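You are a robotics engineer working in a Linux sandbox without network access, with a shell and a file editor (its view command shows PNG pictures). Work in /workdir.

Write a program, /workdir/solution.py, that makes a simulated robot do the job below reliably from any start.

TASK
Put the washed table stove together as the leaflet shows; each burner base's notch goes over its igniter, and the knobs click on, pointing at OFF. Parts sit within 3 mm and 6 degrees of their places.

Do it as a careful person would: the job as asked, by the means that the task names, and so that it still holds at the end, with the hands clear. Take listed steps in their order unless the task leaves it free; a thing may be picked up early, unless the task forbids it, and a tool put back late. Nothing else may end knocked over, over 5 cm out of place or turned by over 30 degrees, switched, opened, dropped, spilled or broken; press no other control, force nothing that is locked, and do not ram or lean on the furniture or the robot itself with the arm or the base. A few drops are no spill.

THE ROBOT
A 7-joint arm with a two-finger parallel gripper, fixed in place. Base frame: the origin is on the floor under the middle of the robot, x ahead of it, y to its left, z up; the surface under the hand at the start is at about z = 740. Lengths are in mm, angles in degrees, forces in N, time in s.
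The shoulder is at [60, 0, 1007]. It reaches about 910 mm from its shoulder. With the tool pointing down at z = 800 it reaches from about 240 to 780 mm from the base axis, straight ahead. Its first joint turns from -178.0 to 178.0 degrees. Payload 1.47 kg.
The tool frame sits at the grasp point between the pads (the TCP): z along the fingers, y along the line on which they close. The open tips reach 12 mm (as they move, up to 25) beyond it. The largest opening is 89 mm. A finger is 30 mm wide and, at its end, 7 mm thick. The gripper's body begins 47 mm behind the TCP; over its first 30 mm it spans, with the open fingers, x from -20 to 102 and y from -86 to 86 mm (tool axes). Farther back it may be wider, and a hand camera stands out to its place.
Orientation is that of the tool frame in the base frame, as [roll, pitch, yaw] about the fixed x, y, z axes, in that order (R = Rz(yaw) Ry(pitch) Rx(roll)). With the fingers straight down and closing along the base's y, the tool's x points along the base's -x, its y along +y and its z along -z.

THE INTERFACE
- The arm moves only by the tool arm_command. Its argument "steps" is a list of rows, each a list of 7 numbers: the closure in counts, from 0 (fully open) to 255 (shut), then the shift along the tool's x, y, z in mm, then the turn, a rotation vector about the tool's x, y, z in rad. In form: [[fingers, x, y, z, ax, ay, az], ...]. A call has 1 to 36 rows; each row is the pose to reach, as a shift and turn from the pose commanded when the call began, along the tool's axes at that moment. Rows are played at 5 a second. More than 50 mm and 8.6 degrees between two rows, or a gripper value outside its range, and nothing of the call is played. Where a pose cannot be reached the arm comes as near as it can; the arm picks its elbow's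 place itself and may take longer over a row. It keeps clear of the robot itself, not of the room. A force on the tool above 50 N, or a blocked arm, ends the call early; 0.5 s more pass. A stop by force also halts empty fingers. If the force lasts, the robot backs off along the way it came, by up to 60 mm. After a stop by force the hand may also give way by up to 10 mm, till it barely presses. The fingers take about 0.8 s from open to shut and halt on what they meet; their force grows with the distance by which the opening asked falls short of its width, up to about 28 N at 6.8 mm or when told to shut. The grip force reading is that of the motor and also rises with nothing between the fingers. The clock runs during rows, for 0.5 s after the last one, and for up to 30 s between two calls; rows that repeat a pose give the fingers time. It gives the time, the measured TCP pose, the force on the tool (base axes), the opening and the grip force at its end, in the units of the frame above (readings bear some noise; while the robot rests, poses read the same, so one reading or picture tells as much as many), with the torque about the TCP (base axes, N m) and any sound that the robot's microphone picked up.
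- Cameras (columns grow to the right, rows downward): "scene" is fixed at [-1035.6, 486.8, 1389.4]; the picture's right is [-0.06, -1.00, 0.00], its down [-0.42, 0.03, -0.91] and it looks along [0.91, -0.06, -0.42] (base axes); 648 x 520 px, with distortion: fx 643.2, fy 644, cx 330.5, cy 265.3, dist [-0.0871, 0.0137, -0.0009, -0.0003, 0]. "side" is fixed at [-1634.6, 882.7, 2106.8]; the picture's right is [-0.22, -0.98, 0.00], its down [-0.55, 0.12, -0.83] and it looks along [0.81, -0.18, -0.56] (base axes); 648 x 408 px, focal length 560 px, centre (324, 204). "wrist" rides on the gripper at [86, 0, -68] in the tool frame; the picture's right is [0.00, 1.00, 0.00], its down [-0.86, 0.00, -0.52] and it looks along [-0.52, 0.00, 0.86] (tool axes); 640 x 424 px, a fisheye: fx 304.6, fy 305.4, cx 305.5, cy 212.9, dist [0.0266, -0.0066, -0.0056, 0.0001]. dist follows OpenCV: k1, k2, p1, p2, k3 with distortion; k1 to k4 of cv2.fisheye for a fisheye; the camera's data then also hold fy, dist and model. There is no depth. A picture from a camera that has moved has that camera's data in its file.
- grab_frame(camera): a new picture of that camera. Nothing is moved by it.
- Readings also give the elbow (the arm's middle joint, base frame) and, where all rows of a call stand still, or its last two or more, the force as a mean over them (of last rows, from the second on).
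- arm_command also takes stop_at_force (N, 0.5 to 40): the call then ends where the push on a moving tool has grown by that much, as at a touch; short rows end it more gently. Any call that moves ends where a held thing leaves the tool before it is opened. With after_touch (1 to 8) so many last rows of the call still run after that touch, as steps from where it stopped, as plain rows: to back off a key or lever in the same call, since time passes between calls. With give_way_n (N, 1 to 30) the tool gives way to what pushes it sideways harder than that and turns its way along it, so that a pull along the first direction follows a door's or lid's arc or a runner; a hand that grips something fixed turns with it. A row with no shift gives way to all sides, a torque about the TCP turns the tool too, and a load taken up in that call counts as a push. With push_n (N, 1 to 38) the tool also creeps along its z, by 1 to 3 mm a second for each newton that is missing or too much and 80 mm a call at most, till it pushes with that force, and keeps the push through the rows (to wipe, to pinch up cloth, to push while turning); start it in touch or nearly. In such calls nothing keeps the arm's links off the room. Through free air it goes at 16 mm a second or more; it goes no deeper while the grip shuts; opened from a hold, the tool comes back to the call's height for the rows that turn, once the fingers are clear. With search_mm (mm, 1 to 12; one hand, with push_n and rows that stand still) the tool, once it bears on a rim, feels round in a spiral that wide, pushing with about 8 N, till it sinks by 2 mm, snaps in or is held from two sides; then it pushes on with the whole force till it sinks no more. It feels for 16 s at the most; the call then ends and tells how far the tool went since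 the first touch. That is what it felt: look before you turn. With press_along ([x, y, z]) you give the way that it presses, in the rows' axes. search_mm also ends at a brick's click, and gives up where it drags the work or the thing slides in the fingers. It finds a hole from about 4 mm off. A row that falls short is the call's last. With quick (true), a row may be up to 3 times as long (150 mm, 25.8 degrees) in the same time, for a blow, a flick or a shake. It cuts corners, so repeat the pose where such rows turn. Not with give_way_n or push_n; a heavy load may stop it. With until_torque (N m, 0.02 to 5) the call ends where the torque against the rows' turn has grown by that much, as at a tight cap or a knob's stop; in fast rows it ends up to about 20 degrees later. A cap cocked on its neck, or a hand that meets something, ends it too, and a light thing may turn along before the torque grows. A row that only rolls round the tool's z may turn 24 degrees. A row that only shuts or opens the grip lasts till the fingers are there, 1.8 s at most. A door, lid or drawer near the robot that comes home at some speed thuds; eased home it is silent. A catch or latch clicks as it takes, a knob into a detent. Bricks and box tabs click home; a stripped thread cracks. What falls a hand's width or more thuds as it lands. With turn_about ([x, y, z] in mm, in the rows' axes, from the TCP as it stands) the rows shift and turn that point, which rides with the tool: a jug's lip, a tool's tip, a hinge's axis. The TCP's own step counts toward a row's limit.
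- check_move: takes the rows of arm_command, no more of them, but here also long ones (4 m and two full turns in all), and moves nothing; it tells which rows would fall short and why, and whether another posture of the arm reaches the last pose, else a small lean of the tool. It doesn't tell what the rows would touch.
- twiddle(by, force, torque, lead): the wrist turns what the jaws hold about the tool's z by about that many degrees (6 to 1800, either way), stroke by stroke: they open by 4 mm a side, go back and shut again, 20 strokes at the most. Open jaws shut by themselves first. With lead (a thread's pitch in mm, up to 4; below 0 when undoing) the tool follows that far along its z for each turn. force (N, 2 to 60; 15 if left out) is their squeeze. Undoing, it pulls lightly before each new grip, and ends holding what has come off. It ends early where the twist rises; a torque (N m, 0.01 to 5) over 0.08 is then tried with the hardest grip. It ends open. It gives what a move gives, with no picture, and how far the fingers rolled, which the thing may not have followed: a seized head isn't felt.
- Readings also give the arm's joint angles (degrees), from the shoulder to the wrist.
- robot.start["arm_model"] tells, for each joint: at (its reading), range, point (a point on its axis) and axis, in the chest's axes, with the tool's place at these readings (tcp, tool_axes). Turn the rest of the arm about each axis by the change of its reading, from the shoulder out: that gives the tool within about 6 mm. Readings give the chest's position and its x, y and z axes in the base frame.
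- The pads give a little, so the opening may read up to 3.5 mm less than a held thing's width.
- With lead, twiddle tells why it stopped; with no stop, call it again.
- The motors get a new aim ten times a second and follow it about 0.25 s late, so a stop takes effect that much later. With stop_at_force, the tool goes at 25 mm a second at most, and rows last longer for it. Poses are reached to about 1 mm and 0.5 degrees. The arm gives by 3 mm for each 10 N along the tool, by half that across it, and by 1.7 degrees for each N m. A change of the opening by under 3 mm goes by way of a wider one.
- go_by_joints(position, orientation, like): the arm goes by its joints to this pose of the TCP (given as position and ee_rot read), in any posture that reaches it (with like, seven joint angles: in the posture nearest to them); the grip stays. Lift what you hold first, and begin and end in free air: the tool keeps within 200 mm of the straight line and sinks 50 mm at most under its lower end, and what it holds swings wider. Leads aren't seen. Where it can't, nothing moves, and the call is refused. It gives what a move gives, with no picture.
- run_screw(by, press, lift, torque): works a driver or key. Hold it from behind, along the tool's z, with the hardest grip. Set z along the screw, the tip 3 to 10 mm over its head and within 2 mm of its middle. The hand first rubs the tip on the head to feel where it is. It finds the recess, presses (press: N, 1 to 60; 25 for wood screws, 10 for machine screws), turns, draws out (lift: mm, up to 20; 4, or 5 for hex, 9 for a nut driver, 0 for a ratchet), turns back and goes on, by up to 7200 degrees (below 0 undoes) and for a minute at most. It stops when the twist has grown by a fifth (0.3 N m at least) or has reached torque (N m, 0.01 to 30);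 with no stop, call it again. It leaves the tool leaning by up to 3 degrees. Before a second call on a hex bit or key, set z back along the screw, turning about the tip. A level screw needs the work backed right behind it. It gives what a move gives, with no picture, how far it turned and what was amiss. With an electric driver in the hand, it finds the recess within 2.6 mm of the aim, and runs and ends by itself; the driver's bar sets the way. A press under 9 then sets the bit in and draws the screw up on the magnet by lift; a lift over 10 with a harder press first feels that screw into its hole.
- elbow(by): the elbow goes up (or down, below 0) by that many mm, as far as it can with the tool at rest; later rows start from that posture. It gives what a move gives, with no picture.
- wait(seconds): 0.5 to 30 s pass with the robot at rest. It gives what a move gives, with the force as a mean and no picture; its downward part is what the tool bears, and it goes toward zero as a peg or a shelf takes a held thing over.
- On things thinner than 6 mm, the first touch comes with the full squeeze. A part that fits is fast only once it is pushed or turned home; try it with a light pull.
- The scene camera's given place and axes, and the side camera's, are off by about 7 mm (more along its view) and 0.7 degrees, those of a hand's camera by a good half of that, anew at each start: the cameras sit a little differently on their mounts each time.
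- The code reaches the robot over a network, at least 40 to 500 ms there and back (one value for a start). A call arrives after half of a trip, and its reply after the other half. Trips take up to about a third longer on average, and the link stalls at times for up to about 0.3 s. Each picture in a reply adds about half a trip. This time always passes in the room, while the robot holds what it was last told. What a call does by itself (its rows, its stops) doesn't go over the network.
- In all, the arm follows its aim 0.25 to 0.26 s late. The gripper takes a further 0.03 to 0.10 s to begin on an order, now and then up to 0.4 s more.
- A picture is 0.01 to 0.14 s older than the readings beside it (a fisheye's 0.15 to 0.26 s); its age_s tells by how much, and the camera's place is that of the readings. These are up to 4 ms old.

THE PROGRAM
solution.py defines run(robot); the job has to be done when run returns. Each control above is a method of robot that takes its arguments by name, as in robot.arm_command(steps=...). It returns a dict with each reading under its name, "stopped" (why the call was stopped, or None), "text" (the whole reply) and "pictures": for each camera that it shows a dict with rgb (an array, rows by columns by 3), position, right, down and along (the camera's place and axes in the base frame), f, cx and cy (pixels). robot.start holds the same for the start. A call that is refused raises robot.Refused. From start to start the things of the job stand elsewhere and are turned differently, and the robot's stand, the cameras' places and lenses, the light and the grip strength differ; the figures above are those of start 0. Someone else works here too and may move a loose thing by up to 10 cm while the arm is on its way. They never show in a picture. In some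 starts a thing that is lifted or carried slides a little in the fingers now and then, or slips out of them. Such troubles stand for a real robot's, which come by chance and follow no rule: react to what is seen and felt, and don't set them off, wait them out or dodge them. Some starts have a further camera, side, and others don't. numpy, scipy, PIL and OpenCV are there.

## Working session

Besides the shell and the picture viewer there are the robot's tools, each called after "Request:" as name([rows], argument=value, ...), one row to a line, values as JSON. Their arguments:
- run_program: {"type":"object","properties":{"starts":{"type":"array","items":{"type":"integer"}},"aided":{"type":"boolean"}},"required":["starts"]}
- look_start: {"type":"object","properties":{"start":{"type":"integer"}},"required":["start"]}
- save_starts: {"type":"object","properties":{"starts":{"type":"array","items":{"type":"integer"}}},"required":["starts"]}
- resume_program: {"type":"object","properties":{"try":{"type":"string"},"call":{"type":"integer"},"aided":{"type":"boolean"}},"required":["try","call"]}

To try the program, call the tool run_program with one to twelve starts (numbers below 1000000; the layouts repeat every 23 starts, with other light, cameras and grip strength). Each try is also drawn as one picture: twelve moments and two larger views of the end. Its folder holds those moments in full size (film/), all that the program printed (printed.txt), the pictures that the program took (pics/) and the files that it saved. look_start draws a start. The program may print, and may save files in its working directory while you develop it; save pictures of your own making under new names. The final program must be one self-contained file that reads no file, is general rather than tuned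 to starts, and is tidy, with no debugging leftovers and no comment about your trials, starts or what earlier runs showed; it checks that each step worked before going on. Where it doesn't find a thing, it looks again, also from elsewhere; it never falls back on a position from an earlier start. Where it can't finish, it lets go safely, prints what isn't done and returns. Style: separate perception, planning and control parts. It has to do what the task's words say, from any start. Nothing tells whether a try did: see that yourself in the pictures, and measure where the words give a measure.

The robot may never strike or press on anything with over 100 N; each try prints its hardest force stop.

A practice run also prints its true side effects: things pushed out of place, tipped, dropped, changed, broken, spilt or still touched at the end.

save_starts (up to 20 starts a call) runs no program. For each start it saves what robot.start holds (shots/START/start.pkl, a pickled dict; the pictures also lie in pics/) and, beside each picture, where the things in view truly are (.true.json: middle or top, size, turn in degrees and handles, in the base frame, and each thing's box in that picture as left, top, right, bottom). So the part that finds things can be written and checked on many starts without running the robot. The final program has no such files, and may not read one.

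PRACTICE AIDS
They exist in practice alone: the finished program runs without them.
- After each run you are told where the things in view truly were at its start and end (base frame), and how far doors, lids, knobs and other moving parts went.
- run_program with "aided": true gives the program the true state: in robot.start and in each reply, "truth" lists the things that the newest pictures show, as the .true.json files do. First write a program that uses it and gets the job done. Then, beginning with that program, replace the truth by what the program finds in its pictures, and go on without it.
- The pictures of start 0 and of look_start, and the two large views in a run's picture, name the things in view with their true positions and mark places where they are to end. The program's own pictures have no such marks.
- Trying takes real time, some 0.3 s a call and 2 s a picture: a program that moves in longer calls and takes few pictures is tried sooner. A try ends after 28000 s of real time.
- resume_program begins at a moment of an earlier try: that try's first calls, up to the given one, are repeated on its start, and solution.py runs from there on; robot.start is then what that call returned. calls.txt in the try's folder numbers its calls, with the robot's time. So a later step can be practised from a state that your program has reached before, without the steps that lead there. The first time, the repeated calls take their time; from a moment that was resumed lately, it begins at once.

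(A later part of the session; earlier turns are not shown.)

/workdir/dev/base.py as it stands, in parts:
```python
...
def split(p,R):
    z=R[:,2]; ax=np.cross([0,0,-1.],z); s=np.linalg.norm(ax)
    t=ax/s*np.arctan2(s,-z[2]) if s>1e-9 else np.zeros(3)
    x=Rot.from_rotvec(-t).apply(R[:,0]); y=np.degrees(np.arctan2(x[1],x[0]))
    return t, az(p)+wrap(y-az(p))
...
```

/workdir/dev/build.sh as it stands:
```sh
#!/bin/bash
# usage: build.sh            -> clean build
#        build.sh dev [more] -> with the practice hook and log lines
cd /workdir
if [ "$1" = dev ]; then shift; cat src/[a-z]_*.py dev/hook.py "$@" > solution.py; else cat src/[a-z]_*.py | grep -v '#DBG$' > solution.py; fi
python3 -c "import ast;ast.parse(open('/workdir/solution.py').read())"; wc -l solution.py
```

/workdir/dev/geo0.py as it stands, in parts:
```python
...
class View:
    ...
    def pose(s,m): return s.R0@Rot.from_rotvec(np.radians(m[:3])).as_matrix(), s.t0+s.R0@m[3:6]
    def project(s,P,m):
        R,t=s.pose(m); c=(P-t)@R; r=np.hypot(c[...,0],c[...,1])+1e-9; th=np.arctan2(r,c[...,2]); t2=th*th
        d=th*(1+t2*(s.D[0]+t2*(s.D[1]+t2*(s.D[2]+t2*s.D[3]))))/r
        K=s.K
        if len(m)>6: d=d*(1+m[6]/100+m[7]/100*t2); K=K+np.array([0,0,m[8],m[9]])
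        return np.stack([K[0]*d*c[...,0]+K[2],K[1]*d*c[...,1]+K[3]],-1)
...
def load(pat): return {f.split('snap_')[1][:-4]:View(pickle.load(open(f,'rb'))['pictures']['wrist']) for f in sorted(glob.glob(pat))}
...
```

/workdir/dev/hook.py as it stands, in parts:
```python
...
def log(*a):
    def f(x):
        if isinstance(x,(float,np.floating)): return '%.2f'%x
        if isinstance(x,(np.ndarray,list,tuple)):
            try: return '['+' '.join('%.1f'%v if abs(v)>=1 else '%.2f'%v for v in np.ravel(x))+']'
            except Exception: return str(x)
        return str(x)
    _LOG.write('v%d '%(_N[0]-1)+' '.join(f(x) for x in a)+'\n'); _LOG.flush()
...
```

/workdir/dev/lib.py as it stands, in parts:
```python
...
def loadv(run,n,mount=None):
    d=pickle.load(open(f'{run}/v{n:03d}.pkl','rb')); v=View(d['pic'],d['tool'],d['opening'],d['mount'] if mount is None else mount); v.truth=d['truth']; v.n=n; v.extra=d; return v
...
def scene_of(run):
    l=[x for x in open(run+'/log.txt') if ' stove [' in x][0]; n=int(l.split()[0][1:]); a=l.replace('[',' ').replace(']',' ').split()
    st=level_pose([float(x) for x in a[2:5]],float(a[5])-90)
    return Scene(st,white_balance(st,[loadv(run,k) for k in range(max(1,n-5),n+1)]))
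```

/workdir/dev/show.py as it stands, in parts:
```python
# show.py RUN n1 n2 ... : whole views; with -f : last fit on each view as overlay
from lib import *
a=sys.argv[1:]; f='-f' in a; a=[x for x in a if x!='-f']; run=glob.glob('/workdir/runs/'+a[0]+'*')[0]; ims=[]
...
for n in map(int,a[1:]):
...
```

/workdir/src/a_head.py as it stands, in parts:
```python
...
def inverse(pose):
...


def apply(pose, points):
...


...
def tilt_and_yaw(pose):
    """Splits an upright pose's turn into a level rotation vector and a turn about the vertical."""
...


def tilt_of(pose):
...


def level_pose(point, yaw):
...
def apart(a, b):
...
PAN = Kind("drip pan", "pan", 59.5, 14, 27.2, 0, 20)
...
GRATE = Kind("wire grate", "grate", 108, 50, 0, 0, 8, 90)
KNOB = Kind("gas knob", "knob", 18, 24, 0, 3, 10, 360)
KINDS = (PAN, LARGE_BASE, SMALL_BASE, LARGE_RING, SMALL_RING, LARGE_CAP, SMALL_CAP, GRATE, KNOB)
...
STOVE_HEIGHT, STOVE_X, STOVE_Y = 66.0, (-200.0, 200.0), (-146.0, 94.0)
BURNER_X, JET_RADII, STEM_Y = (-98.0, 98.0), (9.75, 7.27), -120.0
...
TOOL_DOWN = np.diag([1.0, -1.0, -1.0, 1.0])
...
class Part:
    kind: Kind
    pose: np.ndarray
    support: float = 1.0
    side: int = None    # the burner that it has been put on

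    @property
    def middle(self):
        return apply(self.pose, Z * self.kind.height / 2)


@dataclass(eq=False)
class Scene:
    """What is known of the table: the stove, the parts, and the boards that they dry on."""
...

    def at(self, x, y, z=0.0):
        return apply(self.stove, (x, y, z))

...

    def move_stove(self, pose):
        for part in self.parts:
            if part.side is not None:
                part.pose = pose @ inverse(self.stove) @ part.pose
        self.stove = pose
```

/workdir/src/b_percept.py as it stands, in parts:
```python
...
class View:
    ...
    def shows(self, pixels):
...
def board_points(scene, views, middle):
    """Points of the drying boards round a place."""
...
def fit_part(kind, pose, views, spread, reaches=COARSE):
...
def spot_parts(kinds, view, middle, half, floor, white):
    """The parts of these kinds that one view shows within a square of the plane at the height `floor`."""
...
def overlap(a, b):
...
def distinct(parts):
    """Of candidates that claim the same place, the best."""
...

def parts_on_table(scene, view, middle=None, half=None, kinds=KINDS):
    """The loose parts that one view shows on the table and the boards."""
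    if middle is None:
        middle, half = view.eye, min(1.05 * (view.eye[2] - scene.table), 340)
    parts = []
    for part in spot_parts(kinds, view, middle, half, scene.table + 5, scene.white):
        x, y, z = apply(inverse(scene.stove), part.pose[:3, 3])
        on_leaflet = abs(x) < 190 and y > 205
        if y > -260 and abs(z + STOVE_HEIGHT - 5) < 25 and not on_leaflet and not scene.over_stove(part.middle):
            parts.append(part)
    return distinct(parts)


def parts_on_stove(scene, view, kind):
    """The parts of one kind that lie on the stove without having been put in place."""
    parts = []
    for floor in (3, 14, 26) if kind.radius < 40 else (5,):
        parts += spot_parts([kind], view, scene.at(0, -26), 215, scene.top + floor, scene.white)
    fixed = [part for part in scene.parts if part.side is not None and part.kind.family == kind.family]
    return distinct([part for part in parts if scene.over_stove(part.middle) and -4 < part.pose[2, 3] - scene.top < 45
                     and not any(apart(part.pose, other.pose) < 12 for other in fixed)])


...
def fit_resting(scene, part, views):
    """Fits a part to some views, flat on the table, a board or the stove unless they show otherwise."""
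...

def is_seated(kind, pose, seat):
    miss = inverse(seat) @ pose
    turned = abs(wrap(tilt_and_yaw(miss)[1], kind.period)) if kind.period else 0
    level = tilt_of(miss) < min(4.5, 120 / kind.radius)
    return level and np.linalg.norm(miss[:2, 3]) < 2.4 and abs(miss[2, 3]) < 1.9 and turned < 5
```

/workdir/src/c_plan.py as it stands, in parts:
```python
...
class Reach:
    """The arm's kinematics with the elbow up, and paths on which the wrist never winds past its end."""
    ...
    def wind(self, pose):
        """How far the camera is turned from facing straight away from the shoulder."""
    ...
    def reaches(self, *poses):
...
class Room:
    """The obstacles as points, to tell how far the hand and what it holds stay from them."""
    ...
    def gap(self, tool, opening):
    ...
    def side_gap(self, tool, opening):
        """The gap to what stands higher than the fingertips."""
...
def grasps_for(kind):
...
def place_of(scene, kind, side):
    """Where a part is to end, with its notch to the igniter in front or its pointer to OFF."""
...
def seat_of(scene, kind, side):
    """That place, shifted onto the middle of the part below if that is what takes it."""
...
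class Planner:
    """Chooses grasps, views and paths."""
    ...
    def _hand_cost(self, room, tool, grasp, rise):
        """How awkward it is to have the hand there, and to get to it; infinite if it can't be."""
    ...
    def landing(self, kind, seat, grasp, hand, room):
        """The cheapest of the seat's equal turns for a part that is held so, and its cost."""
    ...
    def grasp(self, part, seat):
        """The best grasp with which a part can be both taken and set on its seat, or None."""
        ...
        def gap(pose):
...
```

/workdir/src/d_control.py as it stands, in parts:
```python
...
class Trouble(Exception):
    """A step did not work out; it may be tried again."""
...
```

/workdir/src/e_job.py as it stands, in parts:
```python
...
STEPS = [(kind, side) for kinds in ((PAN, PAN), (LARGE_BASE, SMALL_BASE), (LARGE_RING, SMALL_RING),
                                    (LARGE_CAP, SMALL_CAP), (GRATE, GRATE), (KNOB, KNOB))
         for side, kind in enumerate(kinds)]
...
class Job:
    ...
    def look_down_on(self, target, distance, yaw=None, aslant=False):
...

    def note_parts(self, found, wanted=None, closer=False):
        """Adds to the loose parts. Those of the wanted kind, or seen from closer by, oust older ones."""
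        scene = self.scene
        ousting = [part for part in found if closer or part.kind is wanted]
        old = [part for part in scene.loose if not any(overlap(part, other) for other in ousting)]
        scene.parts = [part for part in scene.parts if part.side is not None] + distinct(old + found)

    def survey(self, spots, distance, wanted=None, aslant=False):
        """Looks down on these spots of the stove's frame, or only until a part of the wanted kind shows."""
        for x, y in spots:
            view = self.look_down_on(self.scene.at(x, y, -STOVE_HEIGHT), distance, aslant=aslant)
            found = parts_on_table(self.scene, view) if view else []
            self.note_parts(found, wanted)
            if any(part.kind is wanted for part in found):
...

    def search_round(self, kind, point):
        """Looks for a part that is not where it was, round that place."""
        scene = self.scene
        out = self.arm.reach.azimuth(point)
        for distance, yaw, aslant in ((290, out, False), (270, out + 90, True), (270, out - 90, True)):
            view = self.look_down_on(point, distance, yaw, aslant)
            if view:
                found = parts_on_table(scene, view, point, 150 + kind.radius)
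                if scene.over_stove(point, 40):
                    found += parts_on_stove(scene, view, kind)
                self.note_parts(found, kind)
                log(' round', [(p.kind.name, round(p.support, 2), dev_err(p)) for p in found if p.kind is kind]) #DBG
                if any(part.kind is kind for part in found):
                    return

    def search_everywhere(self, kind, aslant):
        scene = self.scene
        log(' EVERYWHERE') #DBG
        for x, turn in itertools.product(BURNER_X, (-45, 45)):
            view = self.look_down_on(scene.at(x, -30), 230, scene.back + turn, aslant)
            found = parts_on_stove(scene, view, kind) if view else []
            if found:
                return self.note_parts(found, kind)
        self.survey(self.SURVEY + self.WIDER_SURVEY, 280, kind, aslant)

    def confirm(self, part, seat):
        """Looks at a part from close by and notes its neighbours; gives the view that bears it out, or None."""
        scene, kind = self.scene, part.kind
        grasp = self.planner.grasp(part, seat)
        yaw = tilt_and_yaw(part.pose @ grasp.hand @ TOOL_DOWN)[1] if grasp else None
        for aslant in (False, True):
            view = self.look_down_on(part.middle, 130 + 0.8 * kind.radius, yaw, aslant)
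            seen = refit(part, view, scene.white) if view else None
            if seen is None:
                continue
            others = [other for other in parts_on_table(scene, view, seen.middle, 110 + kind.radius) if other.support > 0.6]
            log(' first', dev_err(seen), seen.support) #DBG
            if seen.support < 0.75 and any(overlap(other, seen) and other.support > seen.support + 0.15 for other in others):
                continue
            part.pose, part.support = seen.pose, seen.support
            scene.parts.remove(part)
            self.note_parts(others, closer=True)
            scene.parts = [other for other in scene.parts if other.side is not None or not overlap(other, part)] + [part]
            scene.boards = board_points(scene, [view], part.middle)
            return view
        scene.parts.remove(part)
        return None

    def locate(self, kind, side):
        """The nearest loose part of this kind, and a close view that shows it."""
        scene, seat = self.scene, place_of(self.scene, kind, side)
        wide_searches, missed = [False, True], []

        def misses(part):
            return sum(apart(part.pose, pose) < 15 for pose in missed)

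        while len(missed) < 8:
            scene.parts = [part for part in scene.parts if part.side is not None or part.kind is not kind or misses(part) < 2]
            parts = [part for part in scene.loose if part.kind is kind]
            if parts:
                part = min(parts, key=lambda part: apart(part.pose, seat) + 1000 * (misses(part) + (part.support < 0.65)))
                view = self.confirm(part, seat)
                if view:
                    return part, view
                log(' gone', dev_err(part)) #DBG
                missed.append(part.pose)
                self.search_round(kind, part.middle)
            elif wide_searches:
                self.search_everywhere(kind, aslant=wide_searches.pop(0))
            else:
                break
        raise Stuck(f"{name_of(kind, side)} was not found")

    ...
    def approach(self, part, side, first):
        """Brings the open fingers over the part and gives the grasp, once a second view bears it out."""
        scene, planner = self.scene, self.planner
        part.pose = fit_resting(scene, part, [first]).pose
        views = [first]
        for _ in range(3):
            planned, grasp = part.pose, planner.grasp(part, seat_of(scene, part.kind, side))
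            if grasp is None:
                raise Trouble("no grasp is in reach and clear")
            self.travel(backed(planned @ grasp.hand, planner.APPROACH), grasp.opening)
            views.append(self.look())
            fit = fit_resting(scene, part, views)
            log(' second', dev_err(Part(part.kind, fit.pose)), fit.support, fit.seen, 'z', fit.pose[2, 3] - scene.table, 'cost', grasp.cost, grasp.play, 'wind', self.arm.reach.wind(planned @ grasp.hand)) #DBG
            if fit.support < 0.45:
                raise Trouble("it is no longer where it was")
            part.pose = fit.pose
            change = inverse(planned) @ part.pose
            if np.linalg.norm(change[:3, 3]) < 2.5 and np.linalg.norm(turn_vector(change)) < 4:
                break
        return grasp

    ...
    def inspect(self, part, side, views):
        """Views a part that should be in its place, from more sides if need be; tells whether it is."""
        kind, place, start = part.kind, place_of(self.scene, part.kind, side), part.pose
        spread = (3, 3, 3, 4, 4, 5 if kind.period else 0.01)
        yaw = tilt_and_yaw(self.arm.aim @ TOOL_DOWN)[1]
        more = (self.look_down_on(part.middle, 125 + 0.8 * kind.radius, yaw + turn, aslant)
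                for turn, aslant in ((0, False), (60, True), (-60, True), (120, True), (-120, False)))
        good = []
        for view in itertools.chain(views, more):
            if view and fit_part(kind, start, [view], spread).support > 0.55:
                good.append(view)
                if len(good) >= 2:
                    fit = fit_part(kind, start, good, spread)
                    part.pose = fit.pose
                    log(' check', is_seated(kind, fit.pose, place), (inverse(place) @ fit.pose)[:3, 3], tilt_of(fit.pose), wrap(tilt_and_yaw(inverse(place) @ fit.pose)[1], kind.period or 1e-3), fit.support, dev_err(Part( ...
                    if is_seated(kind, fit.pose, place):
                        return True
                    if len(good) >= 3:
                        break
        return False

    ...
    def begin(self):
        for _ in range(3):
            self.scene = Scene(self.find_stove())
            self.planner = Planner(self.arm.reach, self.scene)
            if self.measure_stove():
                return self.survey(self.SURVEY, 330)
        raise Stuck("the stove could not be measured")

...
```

```bash
cd /workdir/dev; cat > t17.py <<'E'
from lib import *
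run='../runs/020_start24'; sc=scene_of(run); S=pickle.load(open('/workdir/shots/1/start.pkl','rb'))
for k,side in STEPS[:11]: sc.parts.append(Part(k,place_of(sc,k,side),side=side))
v=loadv(run,93); v.scene=sc
f=parts_on_table(sc,v,np.array([73,472,750.]),130); print([(p.kind.name,p.middle,p.support) for p in f])
for n in range(7,12):
    w=loadv(run,n); w.scene=sc
    print(n,[(p.kind.name,round(p.support,2),p.middle) for p in parts_on_table(sc,w) if p.kind is KNOB or min([np.linalg.norm(p.middle-t['centre']) for t in w.truth if t['name']==p.kind.name]+[99])>12])
p=[p for p in f if p.kind is KNOB][0]; p.pose=fit_resting(sc,p,[v]).pose; sc.parts.append(p); sc.boards=board_points(sc,[v],p.middle)
print('knob in stove frame',apply(inverse(sc.stove),p.pose[:3,3]),tilt_and_yaw(inverse(sc.stove)@p.pose))
P=Planner(Reach(S),sc); room=Room(sc,p)
for side in (0,1):
  seat=seat_of(sc,KNOB,side); print('side',side)
  if side==0: sc.parts=[q for q in sc.parts if not(q.kind is KNOB and q.side==0)]; room=Room(sc,p)
  for g in grasps_for(KNOB):
    t=p.pose@g.hand; yaw=tilt_and_yaw(g.hand@TOOL_DOWN)[1]
    c1=P._hand_cost(room,t,g,86); c2=P.landing(KNOB,seat,g,g.hand,room)[0]
    if g.play==8 and tilt_of(g.hand@TOOL_DOWN)<1 and (g.width<35 or c1<1e9 or c2<1e9) and side==1: print('w%.0f yaw %.0f lean %.0f play %d wind %.0f/%.0f gap %.1f %.1f side %.1f reach %s c1 %.1f c2 %.1f landgap %.1f %.1f %s'%(g.width,yaw,tilt_of(g.hand@TOOL_DOWN),g.play,P.reach.wind(t),P.reach.wind(seat@g.hand),room.gap(t,g.width),room.gap(t,g.opening),room.side_gap(t,g.opening),P.reach.reaches(t),c1,c2,room.gap(seat@g.hand,g.width),room.gap(seat@g.hand,g.opening),P.reach.reaches(seat@g.hand)))
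  g=P.grasp(p,seat); print(g and (g.width,g.play,g.cost))
E
python3 t17.py; python3 show.py 020_start24 93 22 24 26
```

```text
[]
7 []
8 []
9 [('gas knob', np.float64(0.99), array([290.95, 230.81, 748.26])), ('gas knob', np.float64(0.62), array([ 77.59, 467.62, 758.74]))]
10 [('gas knob', np.float64(0.8), array([ 71.18, 467.76, 755.18]))]
11 [('gas knob', np.float64(0.93), array([ 73.85, 470.42, 754.24]))]Traceback (most recent call last):
  File "/workdir/dev/t17.py", line 9, in <module>
    p=[p for p in f if p.kind is KNOB][0]; p.pose=fit_resting(sc,p,[v]).pose; sc.parts.append(p); sc.boards=board_points(sc,[v],p.middle)
      ~~~~~~~~~~~~~~~~~~~~~~~~~~~~~~~~^^^
IndexError: list index out of range
```

View /workdir/pics/show.png

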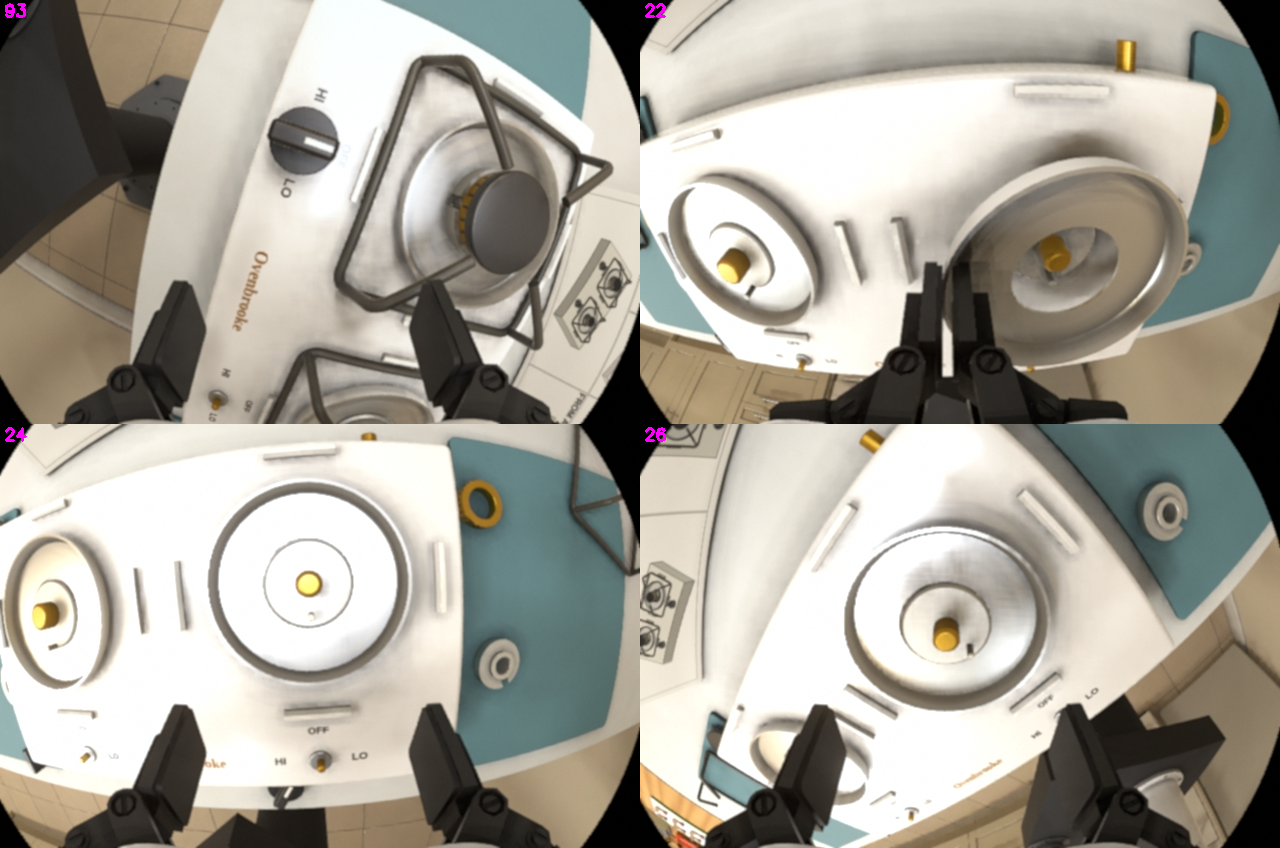

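```bash
cd /workdir/dev; cat > t17.py <<'E'
from lib import *
run='../runs/020_start24'; sc=scene_of(run)
tgt=np.array([73,472,755.])
for l in open(run+'/log.txt'):
    if ' first ' in l:
        n=int(l.split()[0][1:]); w=loadv(run,n); w.scene=sc
        if n>90: break
        if not w.shows(w.project(tgt[None]))[0]: continue
        f=spot_parts(KINDS,w,tgt,90,sc.table+5,sc.white)
        print(n,[(p.kind.name,round(p.support,2),p.middle) for p in f if np.linalg.norm((p.middle-tgt)[:2])<40])
for k,side in STEPS[:11]: sc.parts.append(Part(k,place_of(sc,k,side),side=side))
for n in (90,91,92):
    w=loadv(run,n); w.scene=sc
    print(n,[(p.kind.name,round(p.support,2),apply(inverse(sc.stove),p.pose[:3,3])) for p in parts_on_stove(sc,w,KNOB)])
E
python3 t17.py; grep -E "^v2[12] " ../runs/020_start24/texts.txt | cut -c1-420
```

```text
12 [('gas knob', np.float64(0.6), array([ 71.58, 473.02, 756.47]))]
35 [('small burner cap', np.float64(0.68), array([ 72.29, 468.99, 742.26]))]
90 []
91 []
92 [('gas knob', np.float64(0.58), array([ -81.34, -113.44,   13.19]))]
v21 rows 4 {} | time_s: 145.8 | position: [539.9, 68.7, 811.2] | ee_rot: [179.9, 0.3, 9.8] | wrist_force: [0.5, -0.2, -1.1] | torque: [0.06, 0.0, -0.03] | grip_width: 4.4 | grasp_force: 18.0 | joint angles: [39.4, 19.2, -31.9, 123.9, 15.2, 41.1, -12.5]
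v21 rows 12 {} | time_s: 149.5 | position: [416.6, 385.8, 870.6] | ee_rot: [-179.4, 0.1, 40.7] | wrist_force: [0.0, -0.6, -0.9] | mean force: [-0.63, 0.59, -0.72] | torque: [0.04, 0.0, 0.01] | grip_width: 4.4 | grasp_force: 17.9 | joint angles: [62.8, 17.4, -16.9, 112.2, 7.1, 51.3, 1.4]
v22 rows 2 {} | time_s: 151.2 | position: [412.2, 381.3, 863.5] | ee_rot: [179.9, 0.1, 41.1] | wrist_force: [0.1, -0.2, -0.1] | torque: [0.05, 0.03, 0.01] | grip_width: 4.4 | grasp_force: 18.6 | joint angles: [63.2, 17.0, -16.9, 114.1, 6.3, 49.9, 1.8]
v22 rows 27 {'stop_at_force': 3} | time_s: 157.3 | position: [410.7, 380.6, 839.2] | ee_rot: [179.8, 0.0, 41.1] | wrist_force: [0.6, 0.3, 0.4] | torque: [0.03, -0.03, 0.02] | grip_width: 4.4 | grasp_force: 18.2 | joint angles: [62.7, 19.0, -16.1, 115.7, 7.0, 46.2, 1.4] | stopped in row 26: the force on the tool changed by as much as was asked; the commanded pose now lies on the row's line, as far along as the tool go
v22 rows 34 {'push_n': 3, 'press_along': [0.0, -0.0034906514152236376, 0.9999939076577904]} | time_s: 165.0 | position: [410.9, 380.5, 838.2] | ee_rot: [179.8, 0.2, 41.2] | wrist_force: [-0.7, 1.0, 2.7] | torque: [-0.03, 0.02, 0.05] | grip_width: 4.4 | grasp_force: 18.5 | joint angles: [62.3, 19.2, -15.8, 115.6, 6.9, 46.3, 1.3]
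v22 rows 3 {} | time_s: 166.7 | position: [410.7, 380.4, 837.2] | ee_rot: [179.8, 0.2, 40.7] | wrist_force: [1.1, -0.3, -0.2] | mean force: [-0.01, 0.27, 0.7] | torque: [-0.02, -0.02, -0.01] | grip_width: 14.8 | grasp_force: 0.1 | joint angles: [62.3, 19.3, -15.9, 115.6, 7.0, 46.2, 1.8]
v22 rows 7 {} | time_s: 168.9 | position: [411.2, 378.7, 877.5] | ee_rot: [179.8, 0.2, 40.7] | wrist_force: [-0.1, -0.5, 0.0] | mean force: [0.05, -0.17, -0.2] | torque: [0.0, 0.01, -0.01] | grip_width: 14.8 | grasp_force: 0.1 | joint angles: [62.4, 15.3, -16.1, 113.8, 5.1, 51.8, 2.9]
```

```bash
cd /workdir; python3 - <<'E'
def sub(p, pairs):
    s=open(p).read()
    for a,b in pairs:
        assert s.count(a)==1,(p,a,s.count(a))
        s=s.replace(a,b)
    open(p,'w').write(s)
sub('src/a_head.py',[("""    def at(self, x, y, z=0.0):
""","""    @property
    def loose_kinds(self):
        done = Counter(part.kind for part in self.parts if part.side is not None)
        return [kind for kind in KINDS if done[kind] < (2 if kind in (PAN, GRATE, KNOB) else 1)]

    def at(self, x, y, z=0.0):
"""),
("""    def move_stove(self, pose):
""","""    def is_fitted_one(self, seen):
        \"\"\"Whether what is seen is only a part that has been put in place already.\"\"\"
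        fitted = filter(None, (self.fitted(seen.kind.family, side) for side in (0, 1)))
        return any(apart(seen.pose, part.pose) < 12 for part in fitted)

    def forget_loose(self, unwanted):
        self.parts = [part for part in self.parts if part.side is not None or not unwanted(part)]

    def move_stove(self, pose):
""")])
sub('src/b_percept.py',[("def parts_on_table(scene, view, middle=None, half=None, kinds=KINDS):","def parts_on_table(scene, view, middle=None, half=None):"),
("for part in spot_parts(kinds, view, middle, half, scene.table + 5, scene.white):","for part in spot_parts(scene.loose_kinds, view, middle, half, scene.table + 5, scene.white):"),
("""    fixed = [part for part in scene.parts if part.side is not None and part.kind.family == kind.family]
""",""),
("""                     and not any(apart(part.pose, other.pose) < 12 for other in fixed)])""","""                     and not scene.is_fitted_one(part)])"""),
("""def is_seated(kind, pose, seat):
""","""def fit_placed(part, place, views):
    \"\"\"Fits a part that has been set down, both from where it was let go and from its place.\"\"\"
    spread = (3, 3, 3, 4, 4, 5 if part.kind.period else 0.01)
    starts = part.pose, level_pose(place[:3, 3], tilt_and_yaw(part.pose)[1])
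    return max((fit_part(part.kind, start, views, spread) for start in starts), key=lambda fit: fit.support)


def is_seated(kind, pose, seat):
""")])
s=open('src/e_job.py').read()
a=s.index("    def note_parts("); b=s.index("    def search_round(")
s=s[:a]+'''    def note_parts(self, found, wanted=None, closer=False):
        """Adds to the loose parts. Those of the wanted kind oust older ones, as do closer sightings of the same."""
        scene = self.scene
        scene.forget_loose(lambda old: any(overlap(old, new) and (new.kind is wanted or closer and new.kind is old.kind) for new in found))
        scene.parts = [part for part in scene.parts if part.side is not None] + distinct(scene.loose + found)

    def survey(self, spot, distance, wanted=None, aslant=False):
        """Notes the parts that lie on the table round a spot of the stove's frame."""
        view = self.look_down_on(self.scene.at(*spot, -STOVE_HEIGHT), distance, aslant=aslant)
        if view:
            self.note_parts(parts_on_table(self.scene, view), wanted)

'''+s[b:]
a=s.index("    def search_everywhere("); b=s.index("    def confirm(")
s=s[:a]+'''    def search_everywhere(self, kind):
        """Looks over the table and the stove, at one more spot each time that it is asked to go on."""
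        scene = self.scene
        log(' EVERYWHERE') #DBG
        for aslant, spots in itertools.product((False, True), (self.SURVEY, self.WIDER_SURVEY)):
            for spot in spots:
                self.survey(spot, 280, kind, aslant)
                yield True
            for x in BURNER_X:
                view = self.look_down_on(scene.at(x, -30), 230, scene.back + (45 if spots is self.SURVEY else -45), aslant)
                self.note_parts(parts_on_stove(scene, view, kind) if view else [], kind)
                yield True

'''+s[b:]
open('src/e_job.py','w').write(s)
sub('src/e_job.py',[("""            if seen is None:
                continue
""","""            if seen is None or scene.is_fitted_one(seen):
                continue
"""),
("""            scene.parts = [other for other in scene.parts if other.side is not None or not overlap(other, part)] + [part]
""","""            scene.forget_loose(lambda other: overlap(other, part))
            scene.parts.append(part)
"""),
("wide_searches, missed = [False, True], []","search, missed = self.search_everywhere(kind), []"),
("while len(missed) < 8:","while len(missed) < 10:"),
("""            scene.parts = [part for part in scene.parts if part.side is not None or part.kind is not kind or misses(part) < 2]
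""","""            scene.forget_loose(lambda part: part.kind is kind and misses(part) >= 2)
"""),
("""            elif wide_searches:
                self.search_everywhere(kind, aslant=wide_searches.pop(0))
            else:
                break
""","""            elif not next(search, False):
                break
"""),
("""            if grasp is None:
                raise Trouble("no grasp""","""            if grasp is None:
                scene.forget_loose(lambda other: other.support < 0.8 and apart(other.pose, part.pose) < 100)
                self.search_round(part.kind, part.middle)
                raise Trouble("no grasp"""),
("""        kind, place, start = part.kind, place_of(self.scene, part.kind, side), part.pose
        spread = (3, 3, 3, 4, 4, 5 if kind.period else 0.01)
""","""        kind, place = part.kind, place_of(self.scene, part.kind, side)
"""),
("if view and fit_part(kind, start, [view], spread).support > 0.55:","if view and fit_placed(part, place, [view]).support > 0.55:"),
("fit = fit_part(kind, start, good, spread)","fit = fit_placed(part, place, good)"),
("""                return self.survey(self.SURVEY, 330)
""","""                for spot in self.SURVEY:
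                    self.survey(spot, 330)
                return
"""),
])
E
dev/build.sh dev; cd dev; cat > t17.py <<'E'
from lib import *
run='../runs/020_start24'; sc=scene_of(run)
F=pickle.load(open(run+'/fits.pkl','rb'))
for f in F:
    if f[0]=='fit_part' and len(f[2])>1 and f[2][-1] in (25,26):
        vs=[loadv(run,n) for n in f[2]]; pl=place_of(sc,PAN,1)
        r=fit_placed(Part(PAN,f[3]),pl,vs); print(f[2],(inverse(pl)@f[3])[:3,3],(inverse(pl)@r.pose)[:3,3],r.support,tilt_of(r.pose))
E
python3 t17.py
```

```text
1982 solution.py
[24, 25] [-3.15 -0.08  0.53] [ 0.18  0.33 -0.03] 0.725 0.3662131947208265
[24, 25, 26] [-3.15 -0.08  0.53] [ 0.2   0.3  -0.01] 0.73125 0.1150454895149428
```

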